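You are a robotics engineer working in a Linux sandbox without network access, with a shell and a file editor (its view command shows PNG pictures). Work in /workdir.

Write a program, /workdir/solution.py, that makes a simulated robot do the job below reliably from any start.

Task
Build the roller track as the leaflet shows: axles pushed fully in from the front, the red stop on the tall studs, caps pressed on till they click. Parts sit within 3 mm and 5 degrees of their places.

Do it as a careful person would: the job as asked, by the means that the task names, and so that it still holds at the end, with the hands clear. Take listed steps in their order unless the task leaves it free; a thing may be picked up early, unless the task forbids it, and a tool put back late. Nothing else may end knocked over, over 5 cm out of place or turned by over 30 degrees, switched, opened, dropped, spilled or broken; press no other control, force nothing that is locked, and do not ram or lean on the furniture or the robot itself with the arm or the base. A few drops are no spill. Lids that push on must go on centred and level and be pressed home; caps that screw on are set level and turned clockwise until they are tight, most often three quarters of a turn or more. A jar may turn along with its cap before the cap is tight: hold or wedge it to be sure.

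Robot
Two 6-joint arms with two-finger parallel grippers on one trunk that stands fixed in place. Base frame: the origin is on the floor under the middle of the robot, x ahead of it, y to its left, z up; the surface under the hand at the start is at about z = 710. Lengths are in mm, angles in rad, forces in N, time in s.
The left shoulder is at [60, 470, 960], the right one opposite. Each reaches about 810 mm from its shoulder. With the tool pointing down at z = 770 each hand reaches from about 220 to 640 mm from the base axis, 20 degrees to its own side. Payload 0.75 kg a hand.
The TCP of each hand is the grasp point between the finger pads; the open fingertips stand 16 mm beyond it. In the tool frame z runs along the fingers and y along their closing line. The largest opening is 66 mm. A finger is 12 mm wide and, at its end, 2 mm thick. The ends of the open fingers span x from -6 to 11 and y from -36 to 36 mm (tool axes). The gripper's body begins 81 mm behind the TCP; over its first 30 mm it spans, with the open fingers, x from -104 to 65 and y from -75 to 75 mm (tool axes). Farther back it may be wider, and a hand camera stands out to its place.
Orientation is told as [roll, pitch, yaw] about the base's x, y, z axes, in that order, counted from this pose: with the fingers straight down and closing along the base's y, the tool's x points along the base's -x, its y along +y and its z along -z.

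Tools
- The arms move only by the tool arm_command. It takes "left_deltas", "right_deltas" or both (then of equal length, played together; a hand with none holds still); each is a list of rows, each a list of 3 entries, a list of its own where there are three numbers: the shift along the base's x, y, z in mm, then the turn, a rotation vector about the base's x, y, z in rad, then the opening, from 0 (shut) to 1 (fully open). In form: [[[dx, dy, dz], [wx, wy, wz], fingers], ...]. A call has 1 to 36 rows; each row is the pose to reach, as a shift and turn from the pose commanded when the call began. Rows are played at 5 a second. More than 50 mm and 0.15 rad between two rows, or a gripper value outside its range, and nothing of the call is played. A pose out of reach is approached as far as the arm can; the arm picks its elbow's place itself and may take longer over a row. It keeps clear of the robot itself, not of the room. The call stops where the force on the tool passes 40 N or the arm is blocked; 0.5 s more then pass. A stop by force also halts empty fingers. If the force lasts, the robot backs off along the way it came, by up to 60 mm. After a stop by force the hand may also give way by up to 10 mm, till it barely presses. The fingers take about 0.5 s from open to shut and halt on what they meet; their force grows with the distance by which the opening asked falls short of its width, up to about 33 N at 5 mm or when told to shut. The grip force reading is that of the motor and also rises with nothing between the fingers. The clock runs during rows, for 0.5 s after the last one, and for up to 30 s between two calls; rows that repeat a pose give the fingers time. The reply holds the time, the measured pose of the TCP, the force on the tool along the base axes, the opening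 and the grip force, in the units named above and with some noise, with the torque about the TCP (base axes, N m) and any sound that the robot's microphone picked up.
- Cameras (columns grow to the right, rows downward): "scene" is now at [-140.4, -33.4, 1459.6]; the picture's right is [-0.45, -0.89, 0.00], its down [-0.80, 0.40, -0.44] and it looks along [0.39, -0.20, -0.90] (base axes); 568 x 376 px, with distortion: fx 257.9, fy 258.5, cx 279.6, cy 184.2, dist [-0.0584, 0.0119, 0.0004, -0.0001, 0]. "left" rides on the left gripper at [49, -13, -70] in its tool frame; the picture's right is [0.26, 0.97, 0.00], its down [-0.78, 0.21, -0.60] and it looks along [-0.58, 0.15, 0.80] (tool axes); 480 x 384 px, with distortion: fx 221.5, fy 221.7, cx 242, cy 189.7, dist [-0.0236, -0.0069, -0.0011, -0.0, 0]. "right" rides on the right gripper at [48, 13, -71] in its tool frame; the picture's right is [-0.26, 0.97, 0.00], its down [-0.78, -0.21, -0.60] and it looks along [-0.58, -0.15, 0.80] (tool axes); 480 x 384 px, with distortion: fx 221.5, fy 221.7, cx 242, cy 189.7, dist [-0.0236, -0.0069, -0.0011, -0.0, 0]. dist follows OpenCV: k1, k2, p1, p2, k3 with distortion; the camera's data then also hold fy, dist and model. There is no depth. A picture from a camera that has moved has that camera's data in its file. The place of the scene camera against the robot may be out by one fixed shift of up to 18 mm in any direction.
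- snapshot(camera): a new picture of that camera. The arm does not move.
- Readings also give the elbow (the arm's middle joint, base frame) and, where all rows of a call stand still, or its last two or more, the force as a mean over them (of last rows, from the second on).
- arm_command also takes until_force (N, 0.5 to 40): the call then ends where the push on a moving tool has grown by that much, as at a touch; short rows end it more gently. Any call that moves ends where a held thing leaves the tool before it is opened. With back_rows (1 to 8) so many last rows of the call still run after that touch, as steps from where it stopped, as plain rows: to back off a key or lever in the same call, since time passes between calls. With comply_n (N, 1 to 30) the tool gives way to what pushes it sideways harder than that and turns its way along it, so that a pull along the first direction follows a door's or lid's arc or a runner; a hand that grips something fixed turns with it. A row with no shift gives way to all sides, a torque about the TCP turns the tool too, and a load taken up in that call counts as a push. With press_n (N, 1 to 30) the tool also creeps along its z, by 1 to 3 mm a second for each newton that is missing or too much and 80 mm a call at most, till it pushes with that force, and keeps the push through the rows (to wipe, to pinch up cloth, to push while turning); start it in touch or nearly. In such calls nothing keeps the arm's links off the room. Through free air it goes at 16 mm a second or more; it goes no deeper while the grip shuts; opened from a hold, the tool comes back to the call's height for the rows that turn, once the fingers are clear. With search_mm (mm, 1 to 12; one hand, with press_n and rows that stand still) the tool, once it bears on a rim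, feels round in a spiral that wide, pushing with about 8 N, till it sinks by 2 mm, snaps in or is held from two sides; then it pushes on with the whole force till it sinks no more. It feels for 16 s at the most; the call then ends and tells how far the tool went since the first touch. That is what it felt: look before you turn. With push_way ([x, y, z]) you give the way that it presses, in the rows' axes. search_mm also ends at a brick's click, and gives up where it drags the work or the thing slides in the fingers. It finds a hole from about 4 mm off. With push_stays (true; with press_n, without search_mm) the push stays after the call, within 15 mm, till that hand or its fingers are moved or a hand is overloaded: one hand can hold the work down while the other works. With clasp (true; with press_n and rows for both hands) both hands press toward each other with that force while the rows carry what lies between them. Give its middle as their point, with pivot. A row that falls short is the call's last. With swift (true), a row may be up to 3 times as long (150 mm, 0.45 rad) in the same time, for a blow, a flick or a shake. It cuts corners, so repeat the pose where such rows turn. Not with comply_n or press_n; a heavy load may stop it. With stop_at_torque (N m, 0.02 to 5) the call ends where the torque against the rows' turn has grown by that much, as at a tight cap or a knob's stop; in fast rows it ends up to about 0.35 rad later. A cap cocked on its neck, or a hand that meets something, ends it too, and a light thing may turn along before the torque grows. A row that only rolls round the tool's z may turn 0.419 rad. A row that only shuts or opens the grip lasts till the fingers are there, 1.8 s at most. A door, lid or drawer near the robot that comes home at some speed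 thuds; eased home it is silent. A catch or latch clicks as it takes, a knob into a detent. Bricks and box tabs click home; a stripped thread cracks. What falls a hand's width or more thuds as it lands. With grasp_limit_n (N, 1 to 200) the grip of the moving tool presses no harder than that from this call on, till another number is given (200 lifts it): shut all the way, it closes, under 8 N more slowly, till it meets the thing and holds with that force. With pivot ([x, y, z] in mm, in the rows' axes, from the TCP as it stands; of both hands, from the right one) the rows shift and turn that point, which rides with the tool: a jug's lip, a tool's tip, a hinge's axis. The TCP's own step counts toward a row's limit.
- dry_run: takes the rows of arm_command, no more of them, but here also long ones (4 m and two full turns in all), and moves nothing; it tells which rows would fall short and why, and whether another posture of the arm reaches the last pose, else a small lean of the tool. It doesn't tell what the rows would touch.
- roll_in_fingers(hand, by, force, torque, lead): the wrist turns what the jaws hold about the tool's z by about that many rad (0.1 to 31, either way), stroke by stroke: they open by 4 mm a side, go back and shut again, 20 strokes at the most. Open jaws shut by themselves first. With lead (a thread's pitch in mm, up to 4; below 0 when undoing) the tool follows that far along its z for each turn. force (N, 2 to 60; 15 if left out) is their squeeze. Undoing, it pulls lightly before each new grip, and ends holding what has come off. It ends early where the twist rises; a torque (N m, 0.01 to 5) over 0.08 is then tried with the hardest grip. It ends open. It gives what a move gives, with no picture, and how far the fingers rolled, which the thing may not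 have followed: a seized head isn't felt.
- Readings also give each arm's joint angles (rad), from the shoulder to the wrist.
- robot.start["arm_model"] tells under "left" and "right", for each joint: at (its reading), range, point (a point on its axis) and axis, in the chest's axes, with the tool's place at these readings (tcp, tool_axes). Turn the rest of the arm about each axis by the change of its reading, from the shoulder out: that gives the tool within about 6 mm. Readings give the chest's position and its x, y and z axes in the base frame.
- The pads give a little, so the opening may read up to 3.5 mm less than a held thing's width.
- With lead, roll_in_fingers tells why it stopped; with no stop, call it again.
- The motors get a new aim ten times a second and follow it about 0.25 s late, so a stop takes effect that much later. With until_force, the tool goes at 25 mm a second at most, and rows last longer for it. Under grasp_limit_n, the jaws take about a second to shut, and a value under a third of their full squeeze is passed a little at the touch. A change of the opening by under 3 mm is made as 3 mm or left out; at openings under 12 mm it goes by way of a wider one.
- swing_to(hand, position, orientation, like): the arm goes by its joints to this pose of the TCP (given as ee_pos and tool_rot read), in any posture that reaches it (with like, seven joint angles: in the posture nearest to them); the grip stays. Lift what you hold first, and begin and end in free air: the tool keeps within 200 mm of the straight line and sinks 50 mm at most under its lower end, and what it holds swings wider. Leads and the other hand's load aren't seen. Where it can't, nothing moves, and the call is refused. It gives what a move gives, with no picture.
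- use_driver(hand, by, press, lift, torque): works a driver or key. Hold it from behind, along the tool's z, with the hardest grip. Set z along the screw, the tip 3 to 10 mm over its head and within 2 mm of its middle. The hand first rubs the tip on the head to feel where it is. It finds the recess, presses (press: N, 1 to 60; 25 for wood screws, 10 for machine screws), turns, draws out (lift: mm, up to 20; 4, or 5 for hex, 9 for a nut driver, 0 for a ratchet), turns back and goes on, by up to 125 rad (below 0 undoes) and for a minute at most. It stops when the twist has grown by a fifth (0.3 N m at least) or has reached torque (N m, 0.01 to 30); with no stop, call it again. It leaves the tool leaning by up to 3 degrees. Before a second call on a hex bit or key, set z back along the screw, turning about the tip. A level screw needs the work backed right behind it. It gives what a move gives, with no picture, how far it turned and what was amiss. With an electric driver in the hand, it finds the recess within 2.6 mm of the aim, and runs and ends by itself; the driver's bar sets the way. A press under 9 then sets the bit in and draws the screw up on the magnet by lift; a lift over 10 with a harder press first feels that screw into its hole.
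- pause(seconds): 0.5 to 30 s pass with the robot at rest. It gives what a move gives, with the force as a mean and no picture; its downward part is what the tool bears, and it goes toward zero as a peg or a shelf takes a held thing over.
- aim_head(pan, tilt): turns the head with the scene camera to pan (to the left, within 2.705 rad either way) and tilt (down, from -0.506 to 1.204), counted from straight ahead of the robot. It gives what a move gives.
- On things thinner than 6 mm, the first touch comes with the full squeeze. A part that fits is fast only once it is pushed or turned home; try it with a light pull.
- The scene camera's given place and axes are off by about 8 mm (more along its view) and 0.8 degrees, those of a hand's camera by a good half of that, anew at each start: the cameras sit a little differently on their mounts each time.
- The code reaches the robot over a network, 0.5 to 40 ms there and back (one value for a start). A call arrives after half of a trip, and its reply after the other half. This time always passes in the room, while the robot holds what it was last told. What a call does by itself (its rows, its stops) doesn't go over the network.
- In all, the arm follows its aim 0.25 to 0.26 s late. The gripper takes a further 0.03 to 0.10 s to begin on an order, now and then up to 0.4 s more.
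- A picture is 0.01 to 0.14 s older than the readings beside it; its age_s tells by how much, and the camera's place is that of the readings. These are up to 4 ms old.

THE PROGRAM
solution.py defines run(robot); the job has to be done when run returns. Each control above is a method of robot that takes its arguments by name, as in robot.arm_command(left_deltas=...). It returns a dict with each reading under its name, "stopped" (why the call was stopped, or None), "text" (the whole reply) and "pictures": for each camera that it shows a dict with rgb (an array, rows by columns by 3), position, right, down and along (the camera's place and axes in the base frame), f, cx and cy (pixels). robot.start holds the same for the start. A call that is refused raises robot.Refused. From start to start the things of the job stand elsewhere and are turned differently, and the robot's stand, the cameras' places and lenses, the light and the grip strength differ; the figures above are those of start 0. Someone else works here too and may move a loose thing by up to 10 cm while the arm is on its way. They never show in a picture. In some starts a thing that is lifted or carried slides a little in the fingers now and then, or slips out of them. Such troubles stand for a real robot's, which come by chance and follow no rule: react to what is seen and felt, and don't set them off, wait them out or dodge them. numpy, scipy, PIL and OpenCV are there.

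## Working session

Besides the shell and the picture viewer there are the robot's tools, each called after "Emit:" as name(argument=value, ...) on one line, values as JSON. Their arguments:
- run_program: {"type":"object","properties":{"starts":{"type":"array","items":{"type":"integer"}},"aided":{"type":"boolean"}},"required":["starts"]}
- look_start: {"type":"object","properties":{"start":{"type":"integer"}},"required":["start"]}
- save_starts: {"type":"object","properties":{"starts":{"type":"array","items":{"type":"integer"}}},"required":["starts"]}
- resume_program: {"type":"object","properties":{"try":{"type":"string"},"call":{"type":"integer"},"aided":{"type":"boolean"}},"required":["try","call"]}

Start 0 reads:
time: 0.0
left_ee_pos: [404.4, 104.6, 957.4]
left_tool_rot: [0.01, 0.011, -0.002]
left_contact_force: [1.0, 0.5, 0.6]
left_moment: [-0.03, 0.03, -0.03]
left_grip_width: 66.1
left_finger_force: 0.1
left_joint angles: [0.815, 0.546, 0.0, 1.121, 0.002, 1.492, 0.812]
left_elbow: [202.1, 320.1, 1186.1]
right_ee_pos: [419.7, -272.7, 1019.5]
right_tool_rot: [-0.007, 0.009, 0.002]
right_contact_force: [0.0, -0.2, 0.0]
right_moment: [-0.01, 0.0, -0.02]
right_grip_width: 66.1
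right_finger_force: 0.1
right_joint angles: [0.503, 0.185, 0.0, 1.468, -0.002, 1.501, 0.501]
right_elbow: [160.0, -414.9, 1243.9]
chest position: [0.1, 0.0, 959.8]
chest axes: [[1.0, -0.0002, 0.0], [0.0002, 1.0, 0.0], [0.0, 0.0, 1.0]]
head pan, tilt: [-0.464, 1.115]
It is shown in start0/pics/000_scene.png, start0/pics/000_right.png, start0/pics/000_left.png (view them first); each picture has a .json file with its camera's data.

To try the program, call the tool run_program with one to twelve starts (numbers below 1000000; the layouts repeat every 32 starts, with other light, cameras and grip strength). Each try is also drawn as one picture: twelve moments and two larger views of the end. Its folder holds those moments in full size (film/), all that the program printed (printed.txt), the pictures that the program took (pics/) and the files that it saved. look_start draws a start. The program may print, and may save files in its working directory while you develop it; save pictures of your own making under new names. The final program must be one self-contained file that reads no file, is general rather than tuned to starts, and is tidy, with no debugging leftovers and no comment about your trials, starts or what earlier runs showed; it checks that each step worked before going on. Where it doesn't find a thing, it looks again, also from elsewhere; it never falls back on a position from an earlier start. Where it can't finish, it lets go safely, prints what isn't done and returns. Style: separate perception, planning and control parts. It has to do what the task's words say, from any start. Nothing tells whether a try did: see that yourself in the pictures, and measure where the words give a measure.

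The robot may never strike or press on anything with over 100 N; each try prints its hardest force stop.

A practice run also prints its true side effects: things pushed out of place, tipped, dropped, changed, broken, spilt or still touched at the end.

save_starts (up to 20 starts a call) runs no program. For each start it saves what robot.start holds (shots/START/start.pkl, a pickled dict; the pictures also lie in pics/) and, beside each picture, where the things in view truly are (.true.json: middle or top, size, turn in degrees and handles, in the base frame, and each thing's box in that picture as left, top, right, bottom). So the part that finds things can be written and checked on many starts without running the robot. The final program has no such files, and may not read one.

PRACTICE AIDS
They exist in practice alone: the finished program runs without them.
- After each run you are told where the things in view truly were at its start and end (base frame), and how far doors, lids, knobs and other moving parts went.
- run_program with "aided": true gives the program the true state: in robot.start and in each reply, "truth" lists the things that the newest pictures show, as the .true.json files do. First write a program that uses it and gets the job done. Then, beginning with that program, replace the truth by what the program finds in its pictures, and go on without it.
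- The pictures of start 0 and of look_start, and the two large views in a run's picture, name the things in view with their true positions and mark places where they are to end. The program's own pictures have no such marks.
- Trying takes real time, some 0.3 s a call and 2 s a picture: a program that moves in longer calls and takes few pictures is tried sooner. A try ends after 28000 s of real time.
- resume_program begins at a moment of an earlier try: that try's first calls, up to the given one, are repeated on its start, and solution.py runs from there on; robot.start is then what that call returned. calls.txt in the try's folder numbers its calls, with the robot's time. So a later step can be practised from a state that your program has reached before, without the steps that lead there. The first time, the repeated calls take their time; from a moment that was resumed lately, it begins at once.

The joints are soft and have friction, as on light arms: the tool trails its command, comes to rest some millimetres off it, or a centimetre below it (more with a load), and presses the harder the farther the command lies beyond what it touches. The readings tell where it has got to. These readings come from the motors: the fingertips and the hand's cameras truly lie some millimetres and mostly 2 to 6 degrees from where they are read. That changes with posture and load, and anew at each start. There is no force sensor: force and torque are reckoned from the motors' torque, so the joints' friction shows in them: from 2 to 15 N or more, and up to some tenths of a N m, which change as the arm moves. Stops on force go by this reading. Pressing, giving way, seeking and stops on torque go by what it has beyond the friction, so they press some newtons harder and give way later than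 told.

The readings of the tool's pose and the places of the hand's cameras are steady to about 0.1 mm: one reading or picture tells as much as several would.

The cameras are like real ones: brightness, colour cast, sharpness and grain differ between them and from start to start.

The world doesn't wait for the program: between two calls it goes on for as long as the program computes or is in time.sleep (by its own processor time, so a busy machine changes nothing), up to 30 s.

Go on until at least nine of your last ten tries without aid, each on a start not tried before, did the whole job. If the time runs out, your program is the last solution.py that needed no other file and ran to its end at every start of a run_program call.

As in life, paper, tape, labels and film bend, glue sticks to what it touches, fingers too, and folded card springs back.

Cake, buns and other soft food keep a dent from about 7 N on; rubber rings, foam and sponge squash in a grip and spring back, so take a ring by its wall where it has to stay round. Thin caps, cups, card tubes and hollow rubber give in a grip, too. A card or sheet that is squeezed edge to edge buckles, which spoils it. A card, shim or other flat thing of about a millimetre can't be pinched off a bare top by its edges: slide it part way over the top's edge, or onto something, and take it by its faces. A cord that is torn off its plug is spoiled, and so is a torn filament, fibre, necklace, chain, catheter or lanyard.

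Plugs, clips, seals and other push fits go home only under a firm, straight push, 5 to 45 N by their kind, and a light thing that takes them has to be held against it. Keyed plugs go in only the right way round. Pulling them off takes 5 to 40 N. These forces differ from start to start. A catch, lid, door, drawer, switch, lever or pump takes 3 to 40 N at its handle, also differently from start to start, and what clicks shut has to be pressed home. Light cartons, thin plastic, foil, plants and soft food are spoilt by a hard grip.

```bash
cd /workdir; ls -laR . | head -50; cat start0/pics/*.json; nproc; free -g; python3 -c "import sys, numpy, scipy, cv2, PIL; print(sys.version, numpy.__version__, scipy.__version__, cv2.__version__, PIL.__version__)"; pip list 2>/dev/null
```

```text
.:
total 16
drwxr-xr-x  4 agent agent 4096 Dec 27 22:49 .
drwxr-xr-x 22 root  root  4096 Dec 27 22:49 ..
drwxr-xr-x  2 agent agent 4096 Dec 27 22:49 pics
drwxr-xr-x  3 agent agent 4096 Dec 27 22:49 start0

./pics:
total 8
drwxr-xr-x 2 agent agent 4096 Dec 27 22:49 .
drwxr-xr-x 4 agent agent 4096 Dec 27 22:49 ..

./start0:
total 12
drwxr-xr-x 3 agent agent 4096 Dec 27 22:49 .
drwxr-xr-x 4 agent agent 4096 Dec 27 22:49 ..
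drwxr-xr-x 2 agent agent 4096 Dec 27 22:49 pics

./start0/pics:
total 864
drwxr-xr-x 2 agent agent   4096 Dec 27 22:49 .
drwxr-xr-x 3 agent agent   4096 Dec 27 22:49 ..
-rw-r--r-- 1 agent agent    273 Jan  1  1970 000_left.json
-rw-r--r-- 1 agent agent 215347 Jan  1  1970 000_left.png
-rw-r--r-- 1 agent agent    277 Jan  1  1970 000_right.json
-rw-r--r-- 1 agent agent 288890 Jan  1  1970 000_right.png
-rw-r--r-- 1 agent agent    276 Jan  1  1970 000_scene.json
-rw-r--r-- 1 agent agent 354737 Jan  1  1970 000_scene.png
{"position": [354.9, 90.7, 1027.5], "right": [-0.2558, 0.9666, 0.0132], "down": [0.7829, 0.1991, 0.5895], "along": [0.5672, 0.1611, -0.8076], "f": 221.5, "cx": 242.0, "cy": 189.7, "fy": 221.7, "dist": [-0.0236, -0.0069, -0.0011, -0.0, 0], "model": "radial", "age_s": 0.037}{"position": [372.5, -259.9, 1090.8], "right": [0.2537, 0.9672, -0.0096], "down": [0.7818, -0.1992, 0.5908], "along": [0.5695, -0.1574, -0.8067], "f": 221.5, "cx": 242.0, "cy": 189.7, "fy": 221.7, "dist": [-0.0236, -0.0069, -0.0011, -0.0, 0], "model": "radial", "age_s": 0.025}{"position": [-140.4, -33.4, 1459.6], "right": [-0.4481, -0.894, 0.0], "down": [-0.8031, 0.4026, -0.4393], "along": [0.3927, -0.1968, -0.8984], "f": 257.9, "cx": 279.6, "cy": 184.2, "fy": 258.5, "dist": [-0.0584, 0.0119, 0.0004, -0.0001, 0], "model": "radial", "age_s": 0.025}2
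               total        used        free      shared  buff/cache   available
Mem:               3           0           3           0           0           3
Swap:              0           0           0
3.13.15 (main, Aug  5 2026, 12:25:43) [GCC 15.3.0] 2.3.5 1.16.1 4.12.0 12.3.0
```

View /workdir/start0/pics/000_scene.png

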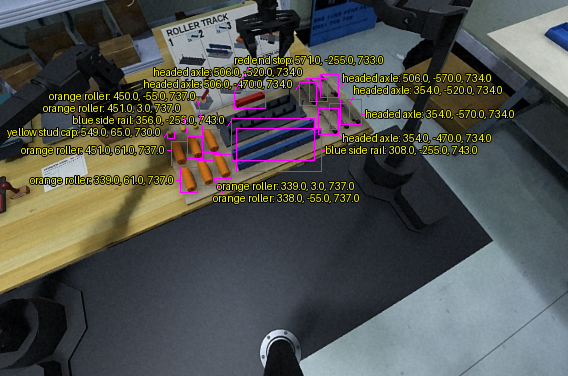

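View /workdir/start0/pics/000_right.png

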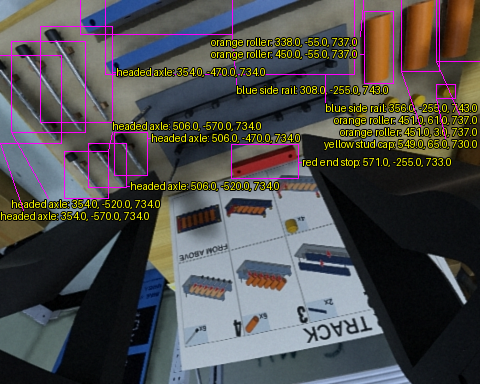

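View /workdir/start0/pics/000_left.png

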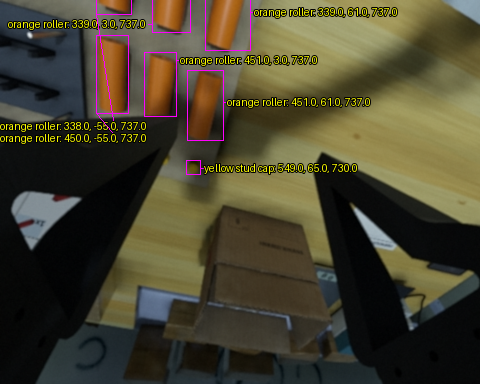

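Emit:
save_starts(starts=[0,1,2,3,4,5,6,7,8,9,10,11,12,13,14,15,16,17,18,19])

```text
shots/0: start.pkl, pics/000_scene.true.json, pics/000_right.true.json, pics/000_left.true.json
shots/1: start.pkl, pics/000_scene.true.json, pics/000_right.true.json, pics/000_left.true.json
shots/2: start.pkl, pics/000_scene.true.json, pics/000_right.true.json, pics/000_left.true.json
shots/3: start.pkl, pics/000_scene.true.json, pics/000_right.true.json, pics/000_left.true.json
shots/4: start.pkl, pics/000_scene.true.json, pics/000_right.true.json, pics/000_left.true.json
shots/5: start.pkl, pics/000_scene.true.json, pics/000_right.true.json, pics/000_left.true.json
shots/6: start.pkl, pics/000_scene.true.json, pics/000_right.true.json, pics/000_left.true.json
shots/7: start.pkl, pics/000_scene.true.json, pics/000_right.true.json, pics/000_left.true.json
shots/8: start.pkl, pics/000_scene.true.json, pics/000_right.true.json, pics/000_left.true.json
shots/9: start.pkl, pics/000_scene.true.json, pics/000_right.true.json, pics/000_left.true.json
shots/10: start.pkl, pics/000_scene.true.json, pics/000_right.true.json, pics/000_left.true.json
shots/11: start.pkl, pics/000_scene.true.json, pics/000_right.true.json, pics/000_left.true.json
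shots/12: start.pkl, pics/000_scene.true.json, pics/000_right.true.json, pics/000_left.true.json
shots/13: start.pkl, pics/000_scene.true.json, pics/000_right.true.json, pics/000_left.true.json
shots/14: start.pkl, pics/000_scene.true.json, pics/000_right.true.json, pics/000_left.true.json
shots/15: start.pkl, pics/000_scene.true.json, pics/000_right.true.json, pics/000_left.true.json
shots/16: start.pkl, pics/000_scene.true.json, pics/000_right.true.json, pics/000_left.true.json
shots/17: start.pkl, pics/000_scene.true.json, pics/000_right.true.json, pics/000_left.true.json
shots/18: start.pkl, pics/000_scene.true.json, pics/000_right.true.json, pics/000_left.true.json
shots/19: start.pkl, pics/000_scene.true.json, pics/000_right.true.json, pics/000_left.true.json
```

Emit:
look_start(start=1)

```text
time: 0.0
left_ee_pos: [422.4, 291.6, 1046.0]
left_tool_rot: [0.007, 0.011, 0.0]
left_contact_force: [0.4, 0.2, 0.1]
left_moment: [0.01, -0.02, -0.02]
left_grip_width: 65.9
left_finger_force: 0.1
left_joint angles: [0.457, 0.159, 0.0, 1.415, -0.002, 1.58, 0.457]
left_elbow: [154.9, 423.0, 1247.1]
right_ee_pos: [283.6, -60.5, 1043.6]
right_tool_rot: [-0.012, 0.007, 0.0]
right_contact_force: [0.2, -0.2, -0.8]
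right_moment: [0.01, -0.03, -0.01]
right_grip_width: 65.9
right_finger_force: 0.1
right_joint angles: [1.072, 0.396, 0.0, 1.073, 0.0, 1.686, 1.07]
right_elbow: [142.1, -320.1, 1214.1]
chest position: [-0.0, -0.1, 960.1]
chest axes: [[1.0, 0.0, 0.0], [0.0, 1.0, 0.0], [0.0, 0.0, 1.0]]
head pan, tilt: [0.026, 1.108]
pictures: runs/002_start1/pics/000_scene.png, runs/002_start1/pics/000_right.png, runs/002_start1/pics/000_left.png
```

```bash
cd /workdir; cat shots/0/pics/000_scene.true.json; echo; cat shots/0/pics/000_right.true.json; echo; python3 -c "
import pickle
d=pickle.load(open('shots/0/start.pkl','rb'))
for k,v in d.items():
    if k=='pictures':
        for c,p in v.items(): print(c,{a:(b if a!='rgb' else b.shape) for a,b in p.items()})
    else: print(k,':',v)
"; ls -R runs shots/0
```

```text
{"time_s": 0.0, "things": [{"name": "blue side rail", "centre": [308.0, -255.0, 743.0], "size": [310.0, 14.0, 42.0], "yaw": -90.0, "tilt": 0, "foot_top_z": [722.0, 764.0], "box": [236, 128, 321, 171]}, {"name": "blue side rail", "centre": [356.0, -255.0, 743.0], "size": [310.0, 14.0, 42.0], "yaw": -90.0, "tilt": 0, "foot_top_z": [722.0, 764.0], "box": [231, 118, 314, 160]}, {"name": "orange roller", "centre": [339.0, 61.0, 737.0], "size": [30.0, 30.0, 80.0], "yaw": -90.0, "tilt": 90, "foot_top_z": [721.0, 753.0], "box": [180, 167, 197, 192]}, {"name": "headed axle", "centre": [354.0, -470.0, 734.0], "size": [16.0, 16.0, 127.0], "yaw": -90.0, "tilt": 90, "foot_top_z": [725.0, 743.0], "box": [318, 108, 338, 134]}, {"name": "orange roller", "centre": [339.0, 3.0, 737.0], "size": [30.0, 30.0, 80.0], "yaw": -90.0, "tilt": 90, "foot_top_z": [721.0, 753.0], "box": [197, 160, 213, 185]}, {"name": "headed axle", "centre": [354.0, -520.0, 734.0], "size": [16.0, 16.0, 127.0], "yaw":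 -90.0, "tilt": 90, "foot_top_z": [725.0, 743.0], "box": [329, 103, 349, 129]}, {"name": "orange roller", "centre": [338.0, -55.0, 737.0], "size": [30.0, 30.0, 80.0], "yaw": -90.0, "tilt": 90, "foot_top_z": [721.0, 753.0], "box": [213, 154, 231, 178]}, {"name": "headed axle", "centre": [354.0, -570.0, 734.0], "size": [16.0, 16.0, 127.0], "yaw": -90.0, "tilt": 90, "foot_top_z": [725.0, 743.0], "box": [340, 99, 361, 124]}, {"name": "orange roller", "centre": [451.0, 61.0, 737.0], "size": [30.0, 30.0, 80.0], "yaw": -90.0, "tilt": 90, "foot_top_z": [721.0, 753.0], "box": [171, 141, 187, 165]}, {"name": "headed axle", "centre": [506.0, -470.0, 734.0], "size": [16.0, 16.0, 127.0], "yaw": -90.0, "tilt": 90, "foot_top_z": [725.0, 743.0], "box": [299, 82, 316, 105]}, {"name": "orange roller", "centre": [451.0, 3.0, 737.0], "size": [30.0, 30.0, 80.0], "yaw": -90.0, "tilt": 90, "foot_top_z": [721.0, 753.0], "box": [187, 136, 202, 158]}, {"name": "headed axle", "centre": [506.0, -520.0, 734.0], "size": [16.0, 16.0, 127.0], "yaw": -90.0, "tilt": 90, "foot_top_z": [725.0, 743.0], "box": [309, 78, 327, 101]}, {"name": "orange roller", "centre": [450.0, -55.0, 737.0], "size": [30.0, 30.0, 80.0], "yaw": -90.0, "tilt": 90, "foot_top_z": [721.0, 753.0], "box": [202, 129, 219, 152]}, {"name": "headed axle", "centre": [506.0, -570.0, 734.0], "size": [16.0, 16.0, 127.0], "yaw": -90.0, "tilt": 90, "foot_top_z": [725.0, 743.0], "box": [320, 74, 338, 97]}, {"name": "red end stop", "centre": [571.0, -255.0, 733.0], "size": [118.0, 20.0, 22.0], "yaw": -90.0, "tilt": 0, "foot_top_z": [722.0, 744.0], "box": [234, 91, 265, 108]}, {"name": "yellow stud cap", "centre": [549.0, 65.0, 730.0], "size": [18.0, 18.0, 17.0], "yaw": -90.0, "tilt": 0, "foot_top_z": [722.0, 739.0], "box": [167, 131, 174, 138]}]}
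{"time_s": 0.0, "things": [{"name": "blue side rail", "centre": [308.0, -255.0, 743.0], "size": [310.0, 14.0, 42.0], "yaw": -90.0, "tilt": 0, "foot_top_z": [722.0, 764.0], "box": [80, -24, 232, 34]}, {"name": "blue side rail", "centre": [356.0, -255.0, 743.0], "size": [310.0, 14.0, 42.0], "yaw": -90.0, "tilt": 0, "foot_top_z": [722.0, 764.0], "box": [105, -21, 354, 74]}, {"name": "orange roller", "centre": [339.0, 61.0, 737.0], "size": [30.0, 30.0, 80.0], "yaw": -90.0, "tilt": 90, "foot_top_z": [721.0, 753.0]}, {"name": "headed axle", "centre": [354.0, -470.0, 734.0], "size": [16.0, 16.0, 127.0], "yaw": -90.0, "tilt": 90, "foot_top_z": [725.0, 743.0], "box": [40, 26, 112, 122]}, {"name": "orange roller", "centre": [339.0, 3.0, 737.0], "size": [30.0, 30.0, 80.0], "yaw": -90.0, "tilt": 90, "foot_top_z": [721.0, 753.0]}, {"name": "headed axle", "centre": [354.0, -520.0, 734.0], "size": [16.0, 16.0, 127.0], "yaw": -90.0, "tilt": 90, "foot_top_z": [725.0, 743.0], "box": [11, 41, 85, 132]}, {"name": "orange roller", "centre": [338.0, -55.0, 737.0], "size": [30.0, 30.0, 80.0], "yaw": -90.0, "tilt": 90, "foot_top_z": [721.0, 753.0], "box": [364, -21, 392, -7]}, {"name": "headed axle", "centre": [354.0, -570.0, 734.0], "size": [16.0, 16.0, 127.0], "yaw": -90.0, "tilt": 90, "foot_top_z": [725.0, 743.0], "box": [-15, 55, 61, 143]}, {"name": "orange roller", "centre": [451.0, 61.0, 737.0], "size": [30.0, 30.0, 80.0], "yaw": -90.0, "tilt": 90, "foot_top_z": [721.0, 753.0], "box": [436, -15, 483, 61]}, {"name": "headed axle", "centre": [506.0, -470.0, 734.0], "size": [16.0, 16.0, 127.0], "yaw": -90.0, "tilt": 90, "foot_top_z": [725.0, 743.0], "box": [114, 132, 147, 175]}, {"name": "orange roller", "centre": [451.0, 3.0, 737.0], "size": [30.0, 30.0, 80.0], "yaw": -90.0, "tilt": 90, "foot_top_z":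 [721.0, 753.0], "box": [401, -3, 439, 71]}, {"name": "headed axle", "centre": [506.0, -520.0, 734.0], "size": [16.0, 16.0, 127.0], "yaw": -90.0, "tilt": 90, "foot_top_z": [725.0, 743.0], "box": [88, 143, 126, 187]}, {"name": "orange roller", "centre": [450.0, -55.0, 737.0], "size": [30.0, 30.0, 80.0], "yaw": -90.0, "tilt": 90, "foot_top_z": [721.0, 753.0], "box": [364, 11, 393, 83]}, {"name": "headed axle", "centre": [506.0, -570.0, 734.0], "size": [16.0, 16.0, 127.0], "yaw": -90.0, "tilt": 90, "foot_top_z": [725.0, 743.0], "box": [64, 151, 108, 198]}, {"name": "red end stop", "centre": [571.0, -255.0, 733.0], "size": [118.0, 20.0, 22.0], "yaw": -90.0, "tilt": 0, "foot_top_z": [722.0, 744.0], "box": [231, 144, 298, 178]}, {"name": "yellow stud cap", "centre": [549.0, 65.0, 730.0], "size": [18.0, 18.0, 17.0], "yaw": -90.0, "tilt": 0, "foot_top_z": [722.0, 739.0], "box": [436, 84, 455, 98]}]}
stopped : None
text : time: 0.0
left_ee_pos: [404.4, 104.6, 957.4]
left_tool_rot: [0.01, 0.011, -0.002]
left_contact_force: [1.0, 0.5, 0.6]
left_moment: [-0.03, 0.03, -0.03]
left_grip_width: 66.1
left_finger_force: 0.1
left_joint angles: [0.815, 0.546, 0.0, 1.121, 0.002, 1.492, 0.812]
left_elbow: [202.1, 320.1, 1186.1]
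right_ee_pos: [419.7, -272.7, 1019.5]
right_tool_rot: [-0.007, 0.009, 0.002]
right_contact_force: [0.0, -0.2, 0.0]
right_moment: [-0.01, 0.0, -0.02]
right_grip_width: 66.1
right_finger_force: 0.1
right_joint angles: [0.503, 0.185, 0.0, 1.468, -0.002, 1.501, 0.501]
right_elbow: [160.0, -414.9, 1243.9]
chest position: [0.1, 0.0, 959.8]
chest axes: [[1.0, -0.0002, 0.0], [0.0002, 1.0, 0.0], [0.0, 0.0, 1.0]]
head pan, tilt: [-0.464, 1.115]
time : 0.0
left_ee_pos : [404.4, 104.6, 957.4]
left_tool_rot : [0.01, 0.011, -0.002]
left_contact_force : [1.0, 0.5, 0.6]
left_moment : [-0.03, 0.03, -0.03]
left_grip_width : 66.1
left_finger_force : 0.1
left_joint angles : [0.815, 0.546, 0.0, 1.121, 0.002, 1.492, 0.812]
left_elbow : [202.1, 320.1, 1186.1]
right_ee_pos : [419.7, -272.7, 1019.5]
right_tool_rot : [-0.007, 0.009, 0.002]
right_contact_force : [0.0, -0.2, 0.0]
right_moment : [-0.01, 0.0, -0.02]
right_grip_width : 66.1
right_finger_force : 0.1
right_joint angles : [0.503, 0.185, 0.0, 1.468, -0.002, 1.501, 0.501]
right_elbow : [160.0, -414.9, 1243.9]
chest position : [0.1, 0.0, 959.8]
chest axes : [[1.0, -0.0002, 0.0], [0.0002, 1.0, 0.0], [0.0, 0.0, 1.0]]
head pan, tilt : [-0.464, 1.115]
scene {'position': array([-140.4,  -33.4, 1459.6]), 'right': array([-0.4481, -0.894 ,  0.    ]), 'down': array([-0.8031,  0.4026, -0.4393]), 'along': array([ 0.3927, -0.1968, -0.8984]), 'f': 257.9, 'cx': 279.6, 'cy': 184.2, 'fy': 258.5, 'dist': array([-0.0584,  0.0119,  0.0004, -0.0001,  0.    ]), 'model': 'radial', 'age_s': 0.025, 'rgb': (376, 568, 3)}
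right {'position': array([ 372.5, -259.9, 1090.8]), 'right': array([ 0.2537,  0.9672, -0.0096]), 'down': array([ 0.7818, -0.1992,  0.5908]), 'along': array([ 0.5695, -0.1574, -0.8067]), 'f': 221.5, 'cx': 242.0, 'cy': 189.7, 'fy': 221.7, 'dist': array([-0.0236, -0.0069, -0.0011, -0.    ,  0.    ]), 'model': 'radial', 'age_s': 0.025, 'rgb': (384, 480, 3)}
left {'position': array([ 354.9,   90.7, 1027.5]), 'right': array([-0.2558,  0.9666,  0.0132]), 'down': array([0.7829, 0.1991, 0.5895]), 'along': array([ 0.5672,  0.1611, -0.8076]), 'f': 221.5, 'cx': 242.0, 'cy': 189.7, 'fy': 221.7, 'dist': array([-0.0236, -0.0069, -0.0011, -0.    ,  0.    ]), 'model': 'radial', 'age_s': 0.037, 'rgb': (384, 480, 3)}
arm_model : {'left': {'at': [0.81455, 0.54559, 0.0, 1.12033, 0.0014, 1.49191, 0.8121], 'range': [[-3.05433, 3.05433], [-1.81514, 1.22173], [0.0, 0.0], [0.03491, 3.10669], [-3.05433, 3.05433], [-1.8326, 2.19911], [-3.05433, 3.05433]], 'point': [[60.0, 470.0, -48.0], [60.0, 470.0, 0.0], [60.0, 470.0, 0.0], [201.8, 319.7, 225.6], [338.4, 174.9, 206.6], [406.7, 102.5, 197.1], [405.4, 103.6, 92.4]], 'axis': [[0.0, 0.0, -1.0], [0.7274, 0.6862, 0.0], [0.0, 0.0, 0.0], [0.7274, 0.6862, 0.0], [-0.6831, 0.7241, 0.0949], [0.7273, 0.6863, -0.0014], [0.0121, -0.0108, 0.9999]], 'slides': [False, False, False, False, False, False, False], 'tcp': [404.3, 104.7, -2.6], 'tool_axes': [[-0.9999, 0.0014, 0.0113], [0.0015, 0.9999, 0.0108], [-0.0113, 0.0108, -0.9999]]}, 'right': {'at': [0.50265, 0.18535, 0.0, 1.46765, -0.00157, 1.50046, 0.50056], 'range': [[-3.05433, 3.05433], [-1.81514, 1.22173], [0.0, 0.0], [0.03491, 3.10669], [-3.05433, 3.05433], [-1.8326, 2.19911], [-3.05433, 3.05433]], 'point': [[60.0, -470.0, -48.1], [60.0, -470.0, 0.0], [60.0, -470.0, 0.0], [159.7, -415.2, 283.9], [334.4, -319.1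, 267.5], [421.7, -271.1, 259.3], [420.7, -271.9, 154.5]], 'axis': [[0.0, 0.0, 1.0], [-0.4818, 0.8763, 0.0], [0.0, 0.0, 0.0], [-0.4818, 0.8763, 0.0], [0.8733, 0.4801, -0.082], [-0.4819, 0.8762, -0.0016], [-0.0095, -0.0071, -0.9999]], 'slides': [False, False, False, False, False, False, False], 'tcp': [419.9, -272.5, 59.6], 'tool_axes': [[-1.0, -0.0014, 0.0087], [-0.0015, 1.0, -0.0071], [-0.0087, -0.0071, -0.9999]]}}
runs:
002_start1

runs/002_start1:
pics

runs/002_start1/pics:
000_left.json
000_left.png
000_right.json
000_right.png
000_scene.json
000_scene.png

shots/0:
pics
start.pkl

shots/0/pics:
000_left.json
000_left.png
000_left.true.json
000_right.json
000_right.png
000_right.true.json
000_scene.json
000_scene.png
000_scene.true.json
```

View /workdir/runs/002_start1/pics/000_scene.png

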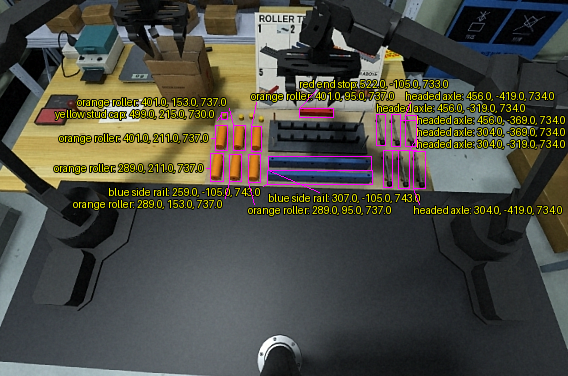

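```bash
cd /workdir; mkdir -p tmp; cat > tmp/lay.py <<'E'
import json,glob,pickle,numpy as np
for s in range(32):
    try: d=pickle.load(open(f'shots/{s}/start.pkl','rb'))
    except: continue
    th={}
    for c in ['scene','left','right']:
        for t in json.load(open(f'shots/{s}/pics/000_{c}.true.json'))['things']:
            th[(t['name'],tuple(t['centre']))]=t
    names={}
    for (n,c),t in th.items(): names.setdefault(n,[]).append((c,t['yaw'],t['size']))
    print(s,d['left_ee_pos'],d['right_ee_pos'],d['head pan, tilt'],d['chest position'])
    for n,v in sorted(names.items()): print('   ',n,v[0][2],[(tuple(int(x) for x in a),b) for a,b,_ in sorted(v)])
E
python3 tmp/lay.py
```

```text
0 [404.4, 104.6, 957.4] [419.7, -272.7, 1019.5] [-0.464, 1.115] [0.1, 0.0, 959.8]
    blue side rail [310.0, 14.0, 42.0] [((308, -255, 743), -90.0), ((356, -255, 743), -90.0)]
    headed axle [16.0, 16.0, 127.0] [((354, -570, 734), -90.0), ((354, -520, 734), -90.0), ((354, -470, 734), -90.0), ((506, -570, 734), -90.0), ((506, -520, 734), -90.0), ((506, -470, 734), -90.0)]
    orange roller [30.0, 30.0, 80.0] [((338, -55, 737), -90.0), ((339, 3, 737), -90.0), ((339, 61, 737), -90.0), ((450, -55, 737), -90.0), ((451, 3, 737), -90.0), ((451, 61, 737), -90.0)]
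    red end stop [118.0, 20.0, 22.0] [((571, -255, 733), -90.0)]
    yellow stud cap [18.0, 18.0, 17.0] [((549, 65, 730), -90.0)]
1 [422.4, 291.6, 1046.0] [283.6, -60.5, 1043.6] [0.026, 1.108] [-0.0, -0.1, 960.1]
    blue side rail [310.0, 14.0, 42.0] [((259, -105, 743), -90.0), ((307, -105, 743), -90.0)]
    headed axle [16.0, 16.0, 127.0] [((304, -419, 734), -90.0), ((304, -369, 734), -90.0), ((304, -319, 734), -90.0), ((456, -419, 734), -90.0), ((456, -369, 734), -90.0), ((456, -319, 734), -90.0)]
    orange roller [30.0, 30.0, 80.0] [((289, 95, 737), -90.0), ((289, 153, 737), -90.0), ((289, 211, 737), -90.0), ((401, 95, 737), -90.0), ((401, 153, 737), -90.0), ((401, 211, 737), -90.0)]
    red end stop [118.0, 20.0, 22.0] [((522, -105, 733), -90.0)]
    yellow stud cap [18.0, 18.0, 17.0] [((499, 215, 730), -90.0)]
2 [339.2, 101.7, 1023.1] [337.0, -248.4, 1058.3] [-0.319, 0.845] [0.1, 0.1, 960.0]
    blue side rail [310.0, 14.0, 42.0] [((258, -255, 743), -90.0), ((306, -255, 743), -90.0)]
    headed axle [16.0, 16.0, 127.0] [((304, -570, 734), -90.0), ((304, -520, 734), -90.0), ((304, -470, 734), -90.0), ((456, -570, 734), -90.0), ((456, -520, 734), -90.0), ((456, -470, 734), -90.0)]
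    orange roller [30.0, 30.0, 80.0] [((288, -55, 737), -90.0), ((289, 3, 737), -90.0), ((289, 61, 737), -90.0), ((400, -55, 737), -90.0), ((401, 3, 737), -90.0), ((401, 61, 737), -90.0)]
    red end stop [118.0, 20.0, 22.0] [((521, -255, 733), -90.0)]
    yellow stud cap [18.0, 18.0, 17.0] [((492, 81, 730), 31.0)]
3 [330.0, 128.3, 1038.7] [317.3, -157.4, 1063.5] [-0.391, 1.082] [0.1, -0.1, 960.0]
    blue side rail [310.0, 14.0, 42.0] [((358, -205, 743), -90.0), ((406, -205, 743), -90.0)]
    headed axle [16.0, 16.0, 127.0] [((404, -520, 734), -90.0), ((404, -470, 734), -90.0), ((404, -420, 734), -90.0), ((556, -520, 734), -90.0), ((556, -470, 734), -90.0), ((556, -420, 734), -90.0)]
    orange roller [30.0, 30.0, 80.0] [((388, -5, 737), -90.0), ((389, 53, 737), -90.0), ((389, 111, 737), -90.0), ((500, -5, 737), -90.0), ((501, 53, 737), -90.0), ((501, 111, 737), -90.0)]
    red end stop [118.0, 20.0, 22.0] [((621, -205, 733), -90.0)]
    yellow stud cap [18.0, 18.0, 17.0] [((599, 115, 730), -90.0)]
4 [336.9, 106.8, 1035.5] [430.7, -299.9, 995.1] [-0.606, 0.997] [-0.0, 0.2, 959.9]
    blue side rail [310.0, 14.0, 42.0] [((308, -255, 743), -90.0), ((356, -255, 743), -90.0)]
    headed axle [16.0, 16.0, 127.0] [((354, -570, 734), -90.0), ((354, -520, 734), -90.0), ((354, -470, 734), -90.0), ((506, -570, 734), -90.0), ((506, -520, 734), -90.0), ((506, -470, 734), -90.0)]
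    orange roller [30.0, 30.0, 80.0] [((338, -55, 737), -90.0), ((339, 3, 737), -90.0), ((339, 61, 737), -90.0), ((450, -55, 737), -90.0), ((451, 3, 737), -90.0), ((451, 61, 737), -90.0)]
    red end stop [118.0, 20.0, 22.0] [((564, -268, 733), 100.0)]
    yellow stud cap [18.0, 18.0, 17.0] [((549, 65, 730), -90.0)]
5 [315.1, 163.0, 1050.7] [349.1, -55.1, 996.6] [-0.084, 1.107] [0.1, 0.1, 960.1]
    blue side rail [310.0, 14.0, 42.0] [((308, -105, 743), -90.0), ((356, -105, 743), -90.0)]
    headed axle [16.0, 16.0, 127.0] [((354, -420, 734), -90.0), ((354, -370, 734), -90.0), ((354, -320, 734), -90.0), ((506, -420, 734), -90.0), ((506, -370, 734), -90.0), ((506, -320, 734), -90.0)]
    orange roller [30.0, 30.0, 80.0] [((339, 95, 737), -90.0), ((339, 153, 737), -90.0), ((339, 211, 737), -90.0), ((451, 95, 737), -90.0), ((451, 153, 737), -90.0), ((451, 211, 737), -90.0)]
    red end stop [118.0, 20.0, 22.0] [((562, -120, 733), 92.0)]
    yellow stud cap [18.0, 18.0, 17.0] [((540, 203, 730), -17.0)]
6 [439.9, 291.3, 965.5] [284.4, -54.3, 936.8] [-0.145, 0.799] [0.0, 0.3, 960.0]
    blue side rail [310.0, 14.0, 42.0] [((284, -132, 743), 89.0), ((356, -105, 743), -90.0)]
    headed axle [16.0, 16.0, 127.0] [((354, -420, 734), -90.0), ((354, -370, 734), -90.0), ((354, -320, 734), -90.0), ((506, -420, 734), -90.0), ((506, -370, 734), -90.0), ((506, -320, 734), -90.0)]
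    orange roller [30.0, 30.0, 80.0] [((339, 95, 737), -90.0), ((339, 153, 737), -90.0), ((339, 211, 737), -90.0), ((451, 95, 737), -90.0), ((451, 153, 737), -90.0), ((451, 211, 737), -90.0)]
    red end stop [118.0, 20.0, 22.0] [((571, -105, 733), -90.0)]
    yellow stud cap [18.0, 18.0, 17.0] [((549, 215, 730), -90.0)]
7 [387.1, 155.8, 957.2] [327.3, -136.0, 1022.7] [-0.581, 0.956] [-0.0, -0.1, 960.0]
    blue side rail [310.0, 14.0, 42.0] [((309, -205, 743), -90.0), ((357, -205, 743), -90.0)]
    headed axle [16.0, 16.0, 127.0] [((354, -519, 734), -90.0), ((354, -469, 734), -90.0), ((354, -419, 734), -90.0), ((506, -519, 734), -90.0), ((506, -469, 734), -90.0), ((506, -419, 734), -90.0)]
    orange roller [30.0, 30.0, 80.0] [((339, -5, 737), -90.0), ((339, 53, 737), -90.0), ((339, 111, 737), -90.0), ((451, -5, 737), -90.0), ((451, 53, 737), -90.0), ((451, 111, 737), -90.0)]
    red end stop [118.0, 20.0, 22.0] [((572, -205, 733), -90.0)]
    yellow stud cap [18.0, 18.0, 17.0] [((533, 131, 730), 26.0)]
8 [349.9, 53.0, 979.1] [345.3, -236.6, 1021.4] [-0.483, 0.983] [-0.1, 0.1, 960.1]
    blue side rail [310.0, 14.0, 42.0] [((308, -255, 743), -90.0), ((356, -255, 743), -90.0)]
    headed axle [16.0, 16.0, 127.0] [((354, -570, 734), -90.0), ((354, -520, 734), -90.0), ((354, -470, 734), -90.0), ((506, -570, 734), -90.0), ((506, -520, 734), -90.0), ((506, -470, 734), -90.0)]
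    orange roller [30.0, 30.0, 80.0] [((338, -55, 737), -90.0), ((339, 3, 737), -90.0), ((339, 61, 737), -90.0), ((450, -55, 737), -90.0), ((451, 3, 737), -90.0), ((451, 61, 737), -90.0)]
    red end stop [118.0, 20.0, 22.0] [((571, -255, 733), -90.0)]
    yellow stud cap [18.0, 18.0, 17.0] [((549, 65, 730), -90.0)]
9 [327.6, 135.1, 1059.7] [339.9, -98.3, 974.3] [-0.23, 0.942] [0.1, 0.2, 960.2]
    blue side rail [310.0, 14.0, 42.0] [((358, -155, 743), -90.0), ((406, -155, 743), -90.0)]
    headed axle [16.0, 16.0, 127.0] [((404, -470, 734), -90.0), ((404, -420, 734), -90.0), ((404, -370, 734), -90.0), ((556, -470, 734), -90.0), ((556, -420, 734), -90.0), ((556, -370, 734), -90.0)]
    orange roller [30.0, 30.0, 80.0] [((389, 45, 737), -90.0), ((389, 103, 737), -90.0), ((389, 161, 737), -90.0), ((501, 45, 737), -90.0), ((501, 103, 737), -90.0), ((501, 161, 737), -90.0)]
    red end stop [118.0, 20.0, 22.0] [((621, -155, 733), -90.0)]
    yellow stud cap [18.0, 18.0, 17.0] [((599, 165, 730), -90.0)]
10 [355.1, 281.3, 1018.4] [283.7, -55.9, 937.2] [0.171, 0.972] [0.2, -0.1, 959.8]
    blue side rail [310.0, 14.0, 42.0] [((308, -55, 743), -90.0), ((356, -55, 743), -90.0)]
    headed axle [16.0, 16.0, 127.0] [((354, -370, 734), -90.0), ((354, -320, 734), -90.0), ((354, -270, 734), -90.0), ((506, -370, 734), -90.0), ((506, -320, 734), -90.0), ((506, -270, 734), -90.0)]
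    orange roller [30.0, 30.0, 80.0] [((339, 145, 737), -90.0), ((339, 203, 737), -90.0), ((339, 261, 737), -90.0), ((451, 145, 737), -90.0), ((451, 203, 737), -90.0), ((451, 261, 737), -90.0)]
    red end stop [118.0, 20.0, 22.0] [((571, -55, 733), -90.0)]
    yellow stud cap [18.0, 18.0, 17.0] [((549, 265, 730), -90.0)]
11 [383.2, 235.0, 1037.8] [336.0, -110.3, 1027.8] [-0.068, 0.906] [0.0, 0.2, 960.2]
    blue side rail [310.0, 14.0, 42.0] [((309, -105, 743), -90.0), ((357, -105, 743), -90.0)]
    headed axle [16.0, 16.0, 127.0] [((354, -419, 734), -90.0), ((354, -369, 734), -90.0), ((354, -319, 734), -90.0), ((506, -419, 734), -90.0), ((506, -369, 734), -90.0), ((506, -319, 734), -90.0)]
    orange roller [30.0, 30.0, 80.0] [((339, 95, 737), -90.0), ((339, 153, 737), -90.0), ((339, 211, 737), -90.0), ((451, 95, 737), -90.0), ((451, 153, 737), -90.0), ((451, 211, 737), -90.0)]
    red end stop [118.0, 20.0, 22.0] [((572, -105, 733), -90.0)]
    yellow stud cap [18.0, 18.0, 17.0] [((549, 215, 730), -90.0)]
12 [322.5, 146.8, 1030.0] [320.4, -149.8, 1040.7] [-0.086, 1.108] [-0.1, -0.1, 960.1]
    blue side rail [310.0, 14.0, 42.0] [((308, -155, 743), -90.0), ((356, -155, 743), -90.0)]
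    headed axle [16.0, 16.0, 127.0] [((354, -470, 734), -90.0), ((354, -420, 734), -90.0), ((354, -370, 734), -90.0), ((506, -470, 734), -90.0), ((506, -420, 734), -90.0), ((506, -370, 734), -90.0)]
    orange roller [30.0, 30.0, 80.0] [((339, 45, 737), -90.0), ((339, 103, 737), -90.0), ((339, 161, 737), -90.0), ((451, 45, 737), -90.0), ((451, 103, 737), -90.0), ((451, 161, 737), -90.0)]
    red end stop [118.0, 20.0, 22.0] [((571, -155, 733), -90.0)]
    yellow stud cap [18.0, 18.0, 17.0] [((549, 165, 730), -90.0)]
13 [271.0, 103.8, 1059.2] [323.3, -142.7, 1028.6] [-0.365, 0.838] [0.1, 0.1, 960.1]
    blue side rail [310.0, 14.0, 42.0] [((358, -205, 743), -90.0), ((406, -205, 743), -90.0)]
    headed axle [16.0, 16.0, 127.0] [((404, -520, 734), -90.0), ((404, -470, 734), -90.0), ((404, -420, 734), -90.0), ((556, -520, 734), -90.0), ((556, -470, 734), -90.0), ((556, -420, 734), -90.0)]
    orange roller [30.0, 30.0, 80.0] [((388, -5, 737), -90.0), ((389, 53, 737), -90.0), ((389, 111, 737), -90.0), ((500, -5, 737), -90.0), ((501, 53, 737), -90.0), ((501, 111, 737), -90.0)]
    red end stop [118.0, 20.0, 22.0] [((621, -205, 733), -90.0)]
    yellow stud cap [18.0, 18.0, 17.0] [((599, 115, 730), -90.0)]
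14 [397.4, 129.6, 974.1] [382.9, -167.7, 958.8] [-0.401, 0.843] [-0.0, -0.1, 960.1]
    blue side rail [310.0, 14.0, 42.0] [((258, -205, 743), -90.0), ((318, -229, 743), 94.0)]
    headed axle [16.0, 16.0, 127.0] [((304, -520, 734), -90.0), ((304, -470, 734), -90.0), ((304, -420, 734), -90.0), ((456, -520, 734), -90.0), ((456, -470, 734), -90.0), ((456, -420, 734), -90.0)]
    orange roller [30.0, 30.0, 80.0] [((288, -5, 737), -90.0), ((289, 53, 737), -90.0), ((289, 111, 737), -90.0), ((400, -5, 737), -90.0), ((401, 53, 737), -90.0), ((401, 111, 737), -90.0)]
    red end stop [118.0, 20.0, 22.0] [((521, -205, 733), -90.0)]
    yellow stud cap [18.0, 18.0, 17.0] [((499, 115, 730), -90.0)]
15 [380.2, 174.0, 972.6] [319.7, -152.4, 1015.2] [-0.232, 0.791] [-0.0, -0.0, 960.0]
    blue side rail [310.0, 14.0, 42.0] [((309, -205, 743), -90.0), ((357, -205, 743), -90.0)]
    headed axle [16.0, 16.0, 127.0] [((354, -519, 734), -90.0), ((354, -469, 734), -90.0), ((354, -419, 734), -90.0), ((506, -519, 734), -90.0), ((506, -469, 734), -90.0), ((506, -419, 734), -90.0)]
    orange roller [30.0, 30.0, 80.0] [((339, -5, 737), -90.0), ((339, 53, 737), -90.0), ((339, 111, 737), -90.0), ((451, -5, 737), -90.0), ((451, 53, 737), -90.0), ((451, 111, 737), -90.0)]
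    red end stop [118.0, 20.0, 22.0] [((572, -205, 733), -90.0)]
    yellow stud cap [18.0, 18.0, 17.0] [((532, 120, 730), -167.0)]
16 [380.9, 172.1, 981.5] [336.1, -111.8, 1042.8] [-0.023, 1.098] [0.1, 0.1, 960.2]
    blue side rail [310.0, 14.0, 42.0] [((309, -155, 743), -90.0), ((357, -155, 743), -90.0)]
    headed axle [16.0, 16.0, 127.0] [((354, -469, 734), -90.0), ((354, -419, 734), -90.0), ((354, -369, 734), -90.0), ((506, -469, 734), -90.0), ((506, -419, 734), -90.0), ((506, -369, 734), -90.0)]
    orange roller [30.0, 30.0, 80.0] [((339, 45, 737), -90.0), ((339, 103, 737), -90.0), ((339, 161, 737), -90.0), ((451, 45, 737), -90.0), ((451, 103, 737), -90.0), ((451, 161, 737), -90.0)]
    red end stop [118.0, 20.0, 22.0] [((572, -155, 733), -90.0)]
    yellow stud cap [18.0, 18.0, 17.0] [((549, 165, 730), -90.0)]
17 [329.6, 130.5, 1014.3] [338.8, -103.3, 975.0] [-0.009, 0.904] [-0.2, 0.2, 960.2]
    blue side rail [310.0, 14.0, 42.0] [((259, -155, 743), -90.0), ((307, -155, 743), -90.0)]
    headed axle [16.0, 16.0, 127.0] [((304, -469, 734), -90.0), ((304, -419, 734), -90.0), ((304, -369, 734), -90.0), ((456, -469, 734), -90.0), ((456, -419, 734), -90.0), ((456, -369, 734), -90.0)]
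    orange roller [30.0, 30.0, 80.0] [((289, 45, 737), -90.0), ((289, 103, 737), -90.0), ((289, 161, 737), -90.0), ((401, 45, 737), -90.0), ((401, 103, 737), -90.0), ((401, 161, 737), -90.0)]
    red end stop [118.0, 20.0, 22.0] [((522, -155, 733), -90.0)]
    yellow stud cap [18.0, 18.0, 17.0] [((483, 154, 730), 116.0)]
18 [361.3, 211.8, 1063.9] [385.8, -161.3, 968.9] [-0.187, 0.937] [-0.0, -0.2, 959.8]
    blue side rail [310.0, 14.0, 42.0] [((308, -155, 743), -90.0), ((356, -155, 743), -90.0)]
    headed axle [16.0, 16.0, 127.0] [((354, -470, 734), -90.0), ((354, -420, 734), -90.0), ((354, -370, 734), -90.0), ((506, -470, 734), -90.0), ((506, -420, 734), -90.0), ((506, -370, 734), -90.0)]
    orange roller [30.0, 30.0, 80.0] [((339, 45, 737), -90.0), ((339, 103, 737), -90.0), ((339, 161, 737), -90.0), ((451, 45, 737), -90.0), ((451, 103, 737), -90.0), ((451, 161, 737), -90.0)]
    red end stop [118.0, 20.0, 22.0] [((571, -155, 733), -90.0)]
    yellow stud cap [18.0, 18.0, 17.0] [((549, 165, 730), -90.0)]
19 [361.5, 211.0, 987.0] [343.5, -83.6, 1024.1] [-0.318, 1.052] [-0.2, -0.1, 959.9]
    blue side rail [310.0, 14.0, 42.0] [((317, -22, 743), 91.0), ((359, -105, 743), -90.0)]
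    headed axle [16.0, 16.0, 127.0] [((404, -419, 734), -90.0), ((404, -369, 734), -90.0), ((404, -319, 734), -90.0), ((556, -419, 734), -90.0), ((556, -369, 734), -90.0), ((556, -319, 734), -90.0)]
    orange roller [30.0, 30.0, 80.0] [((389, 95, 737), -90.0), ((389, 153, 737), -90.0), ((389, 211, 737), -90.0), ((501, 95, 737), -90.0), ((501, 153, 737), -90.0), ((501, 211, 737), -90.0)]
    red end stop [118.0, 20.0, 22.0] [((622, -105, 733), -90.0)]
    yellow stud cap [18.0, 18.0, 17.0] [((581, 230, 730), 175.0)]
```

Emit:
save_starts(starts=[20,21,22,23,24,25,26,27,28,29,30,31])

```text
shots/20: start.pkl, pics/000_scene.true.json, pics/000_right.true.json, pics/000_left.true.json
shots/21: start.pkl, pics/000_scene.true.json, pics/000_right.true.json, pics/000_left.true.json
shots/22: start.pkl, pics/000_scene.true.json, pics/000_right.true.json, pics/000_left.true.json
shots/23: start.pkl, pics/000_scene.true.json, pics/000_right.true.json, pics/000_left.true.json
shots/24: start.pkl, pics/000_scene.true.json, pics/000_right.true.json, pics/000_left.true.json
shots/25: start.pkl, pics/000_scene.true.json, pics/000_right.true.json, pics/000_left.true.json
shots/26: start.pkl, pics/000_scene.true.json, pics/000_right.true.json, pics/000_left.true.json
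shots/27: start.pkl, pics/000_scene.true.json, pics/000_right.true.json, pics/000_left.true.json
shots/28: start.pkl, pics/000_scene.true.json, pics/000_right.true.json, pics/000_left.true.json
shots/29: start.pkl, pics/000_scene.true.json, pics/000_right.true.json, pics/000_left.true.json
shots/30: start.pkl, pics/000_scene.true.json, pics/000_right.true.json, pics/000_left.true.json
shots/31: start.pkl, pics/000_scene.true.json, pics/000_right.true.json, pics/000_left.true.json
```

```bash
cd /workdir; python3 tmp/lay.py | awk '/^20 /{f=1} f' | grep -v -e "orange" -e headed; cat > tmp/up.py <<'E'
import sys,pickle,cv2,numpy as np
s,c=sys.argv[1],sys.argv[2]
d=pickle.load(open(f'shots/{s}/start.pkl','rb'))
im=d['pictures'][c]['rgb'][:,:,::-1]
if len(sys.argv)>3:
    x0,y0,x1,y1=map(int,sys.argv[3:7]); im=im[y0:y1,x0:x1]
k=min(1400/im.shape[1],1000/im.shape[0])
cv2.imwrite(f'tmp/up_{s}_{c}.png',cv2.resize(im,None,fx=k,fy=k,interpolation=cv2.INTER_CUBIC))
E
python3 tmp/up.py 0 right; python3 tmp/up.py 1 scene 190 0 450 200; python3 tmp/up.py 0 scene 140 0 400 210
```

```text
20 [440.4, 243.3, 979.7] [282.4, -65.1, 937.3] [-0.3, 0.796] [0.1, 0.1, 960.1]
    blue side rail [310.0, 14.0, 42.0] [((303, -133, 743), -93.0), ((356, -105, 743), -90.0)]
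    red end stop [118.0, 20.0, 22.0] [((571, -105, 733), -90.0)]
    yellow stud cap [18.0, 18.0, 17.0] [((541, 234, 730), -133.0)]
21 [373.5, 187.4, 971.8] [332.5, -122.5, 1053.3] [-0.215, 0.899] [0.1, -0.1, 959.7]
    blue side rail [310.0, 14.0, 42.0] [((320, 58, 743), -92.0), ((358, -155, 743), -90.0)]
    red end stop [118.0, 20.0, 22.0] [((621, -155, 733), -90.0)]
    yellow stud cap [18.0, 18.0, 17.0] [((599, 165, 730), -90.0)]
22 [315.4, 161.0, 1060.8] [347.6, -66.8, 1007.1] [-0.14, 0.731] [0.2, -0.0, 960.0]
    blue side rail [310.0, 14.0, 42.0] [((308, -105, 743), -90.0), ((356, -105, 743), -90.0)]
    red end stop [118.0, 20.0, 22.0] [((571, -105, 733), -90.0)]
    yellow stud cap [18.0, 18.0, 17.0] [((549, 215, 730), -90.0)]
23 [368.1, 199.8, 1039.2] [341.0, -94.7, 971.9] [-0.141, 1.049] [0.1, -0.0, 960.0]
    blue side rail [310.0, 14.0, 42.0] [((258, -155, 743), -90.0), ((306, -155, 743), -90.0)]
    red end stop [118.0, 20.0, 22.0] [((521, -155, 733), -90.0)]
    yellow stud cap [18.0, 18.0, 17.0] [((499, 165, 730), -90.0)]
24 [328.8, 131.8, 1049.6] [397.9, -126.7, 960.2] [-0.457, 0.815] [0.0, -0.2, 959.9]
    blue side rail [310.0, 14.0, 42.0] [((309, -155, 743), -90.0), ((357, -155, 743), -90.0)]
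    red end stop [118.0, 20.0, 22.0] [((572, -155, 733), -90.0)]
    yellow stud cap [18.0, 18.0, 17.0] [((549, 165, 730), -90.0)]
25 [325.7, 139.3, 1024.5] [321.9, -146.3, 1035.3] [-0.082, 0.745] [0.0, -0.0, 960.1]
    blue side rail [310.0, 14.0, 42.0] [((308, -205, 743), -90.0), ((356, -205, 743), -90.0)]
    red end stop [118.0, 20.0, 22.0] [((571, -205, 733), -90.0)]
    yellow stud cap [18.0, 18.0, 17.0] [((549, 115, 730), -90.0)]
26 [473.9, 355.4, 990.6] [275.0, -91.6, 1058.4] [-0.222, 0.888] [0.1, 0.0, 960.2]
    blue side rail [310.0, 14.0, 42.0] [((308, -105, 743), -90.0), ((356, -105, 743), -90.0)]
    red end stop [118.0, 20.0, 22.0] [((571, -105, 733), -90.0)]
    yellow stud cap [18.0, 18.0, 17.0] [((549, 215, 730), -90.0)]
27 [425.5, 227.8, 958.7] [338.0, -105.5, 1030.4] [-0.005, 0.878] [0.1, -0.1, 960.0]
    blue side rail [310.0, 14.0, 42.0] [((258, -155, 743), -90.0), ((306, -155, 743), -90.0)]
    red end stop [118.0, 20.0, 22.0] [((521, -155, 733), -90.0)]
    yellow stud cap [18.0, 18.0, 17.0] [((499, 165, 730), -90.0)]
28 [320.0, 151.7, 1034.1] [377.2, -179.2, 961.7] [-0.106, 0.812] [-0.1, -0.0, 960.1]
    blue side rail [310.0, 14.0, 42.0] [((308, -155, 743), -90.0), ((356, -155, 743), -90.0)]
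    red end stop [118.0, 20.0, 22.0] [((571, -155, 733), -90.0)]
    yellow stud cap [18.0, 18.0, 17.0] [((549, 165, 730), -90.0)]
29 [338.6, 103.8, 1029.4] [389.6, -224.7, 973.6] [-0.379, 0.775] [0.1, 0.0, 960.1]
    blue side rail [310.0, 14.0, 42.0] [((309, -205, 743), -90.0), ((357, -205, 743), -90.0)]
    red end stop [118.0, 20.0, 22.0] [((572, -205, 733), -90.0)]
    yellow stud cap [18.0, 18.0, 17.0] [((549, 115, 730), -90.0)]
30 [330.2, 128.2, 984.1] [325.5, -140.2, 1063.5] [-0.255, 1.009] [-0.0, 0.1, 960.1]
    blue side rail [310.0, 14.0, 42.0] [((308, -155, 743), -90.0), ((356, -155, 743), -90.0)]
    red end stop [118.0, 20.0, 22.0] [((571, -155, 733), -90.0)]
    yellow stud cap [18.0, 18.0, 17.0] [((549, 165, 730), -90.0)]
31 [386.9, 158.8, 970.8] [376.4, -182.6, 998.6] [-0.126, 0.93] [0.1, -0.1, 959.9]
    blue side rail [310.0, 14.0, 42.0] [((308, -205, 743), -90.0), ((356, -205, 743), -90.0)]
    red end stop [118.0, 20.0, 22.0] [((571, -205, 733), -90.0)]
    yellow stud cap [18.0, 18.0, 17.0] [((549, 115, 730), -90.0)]
```

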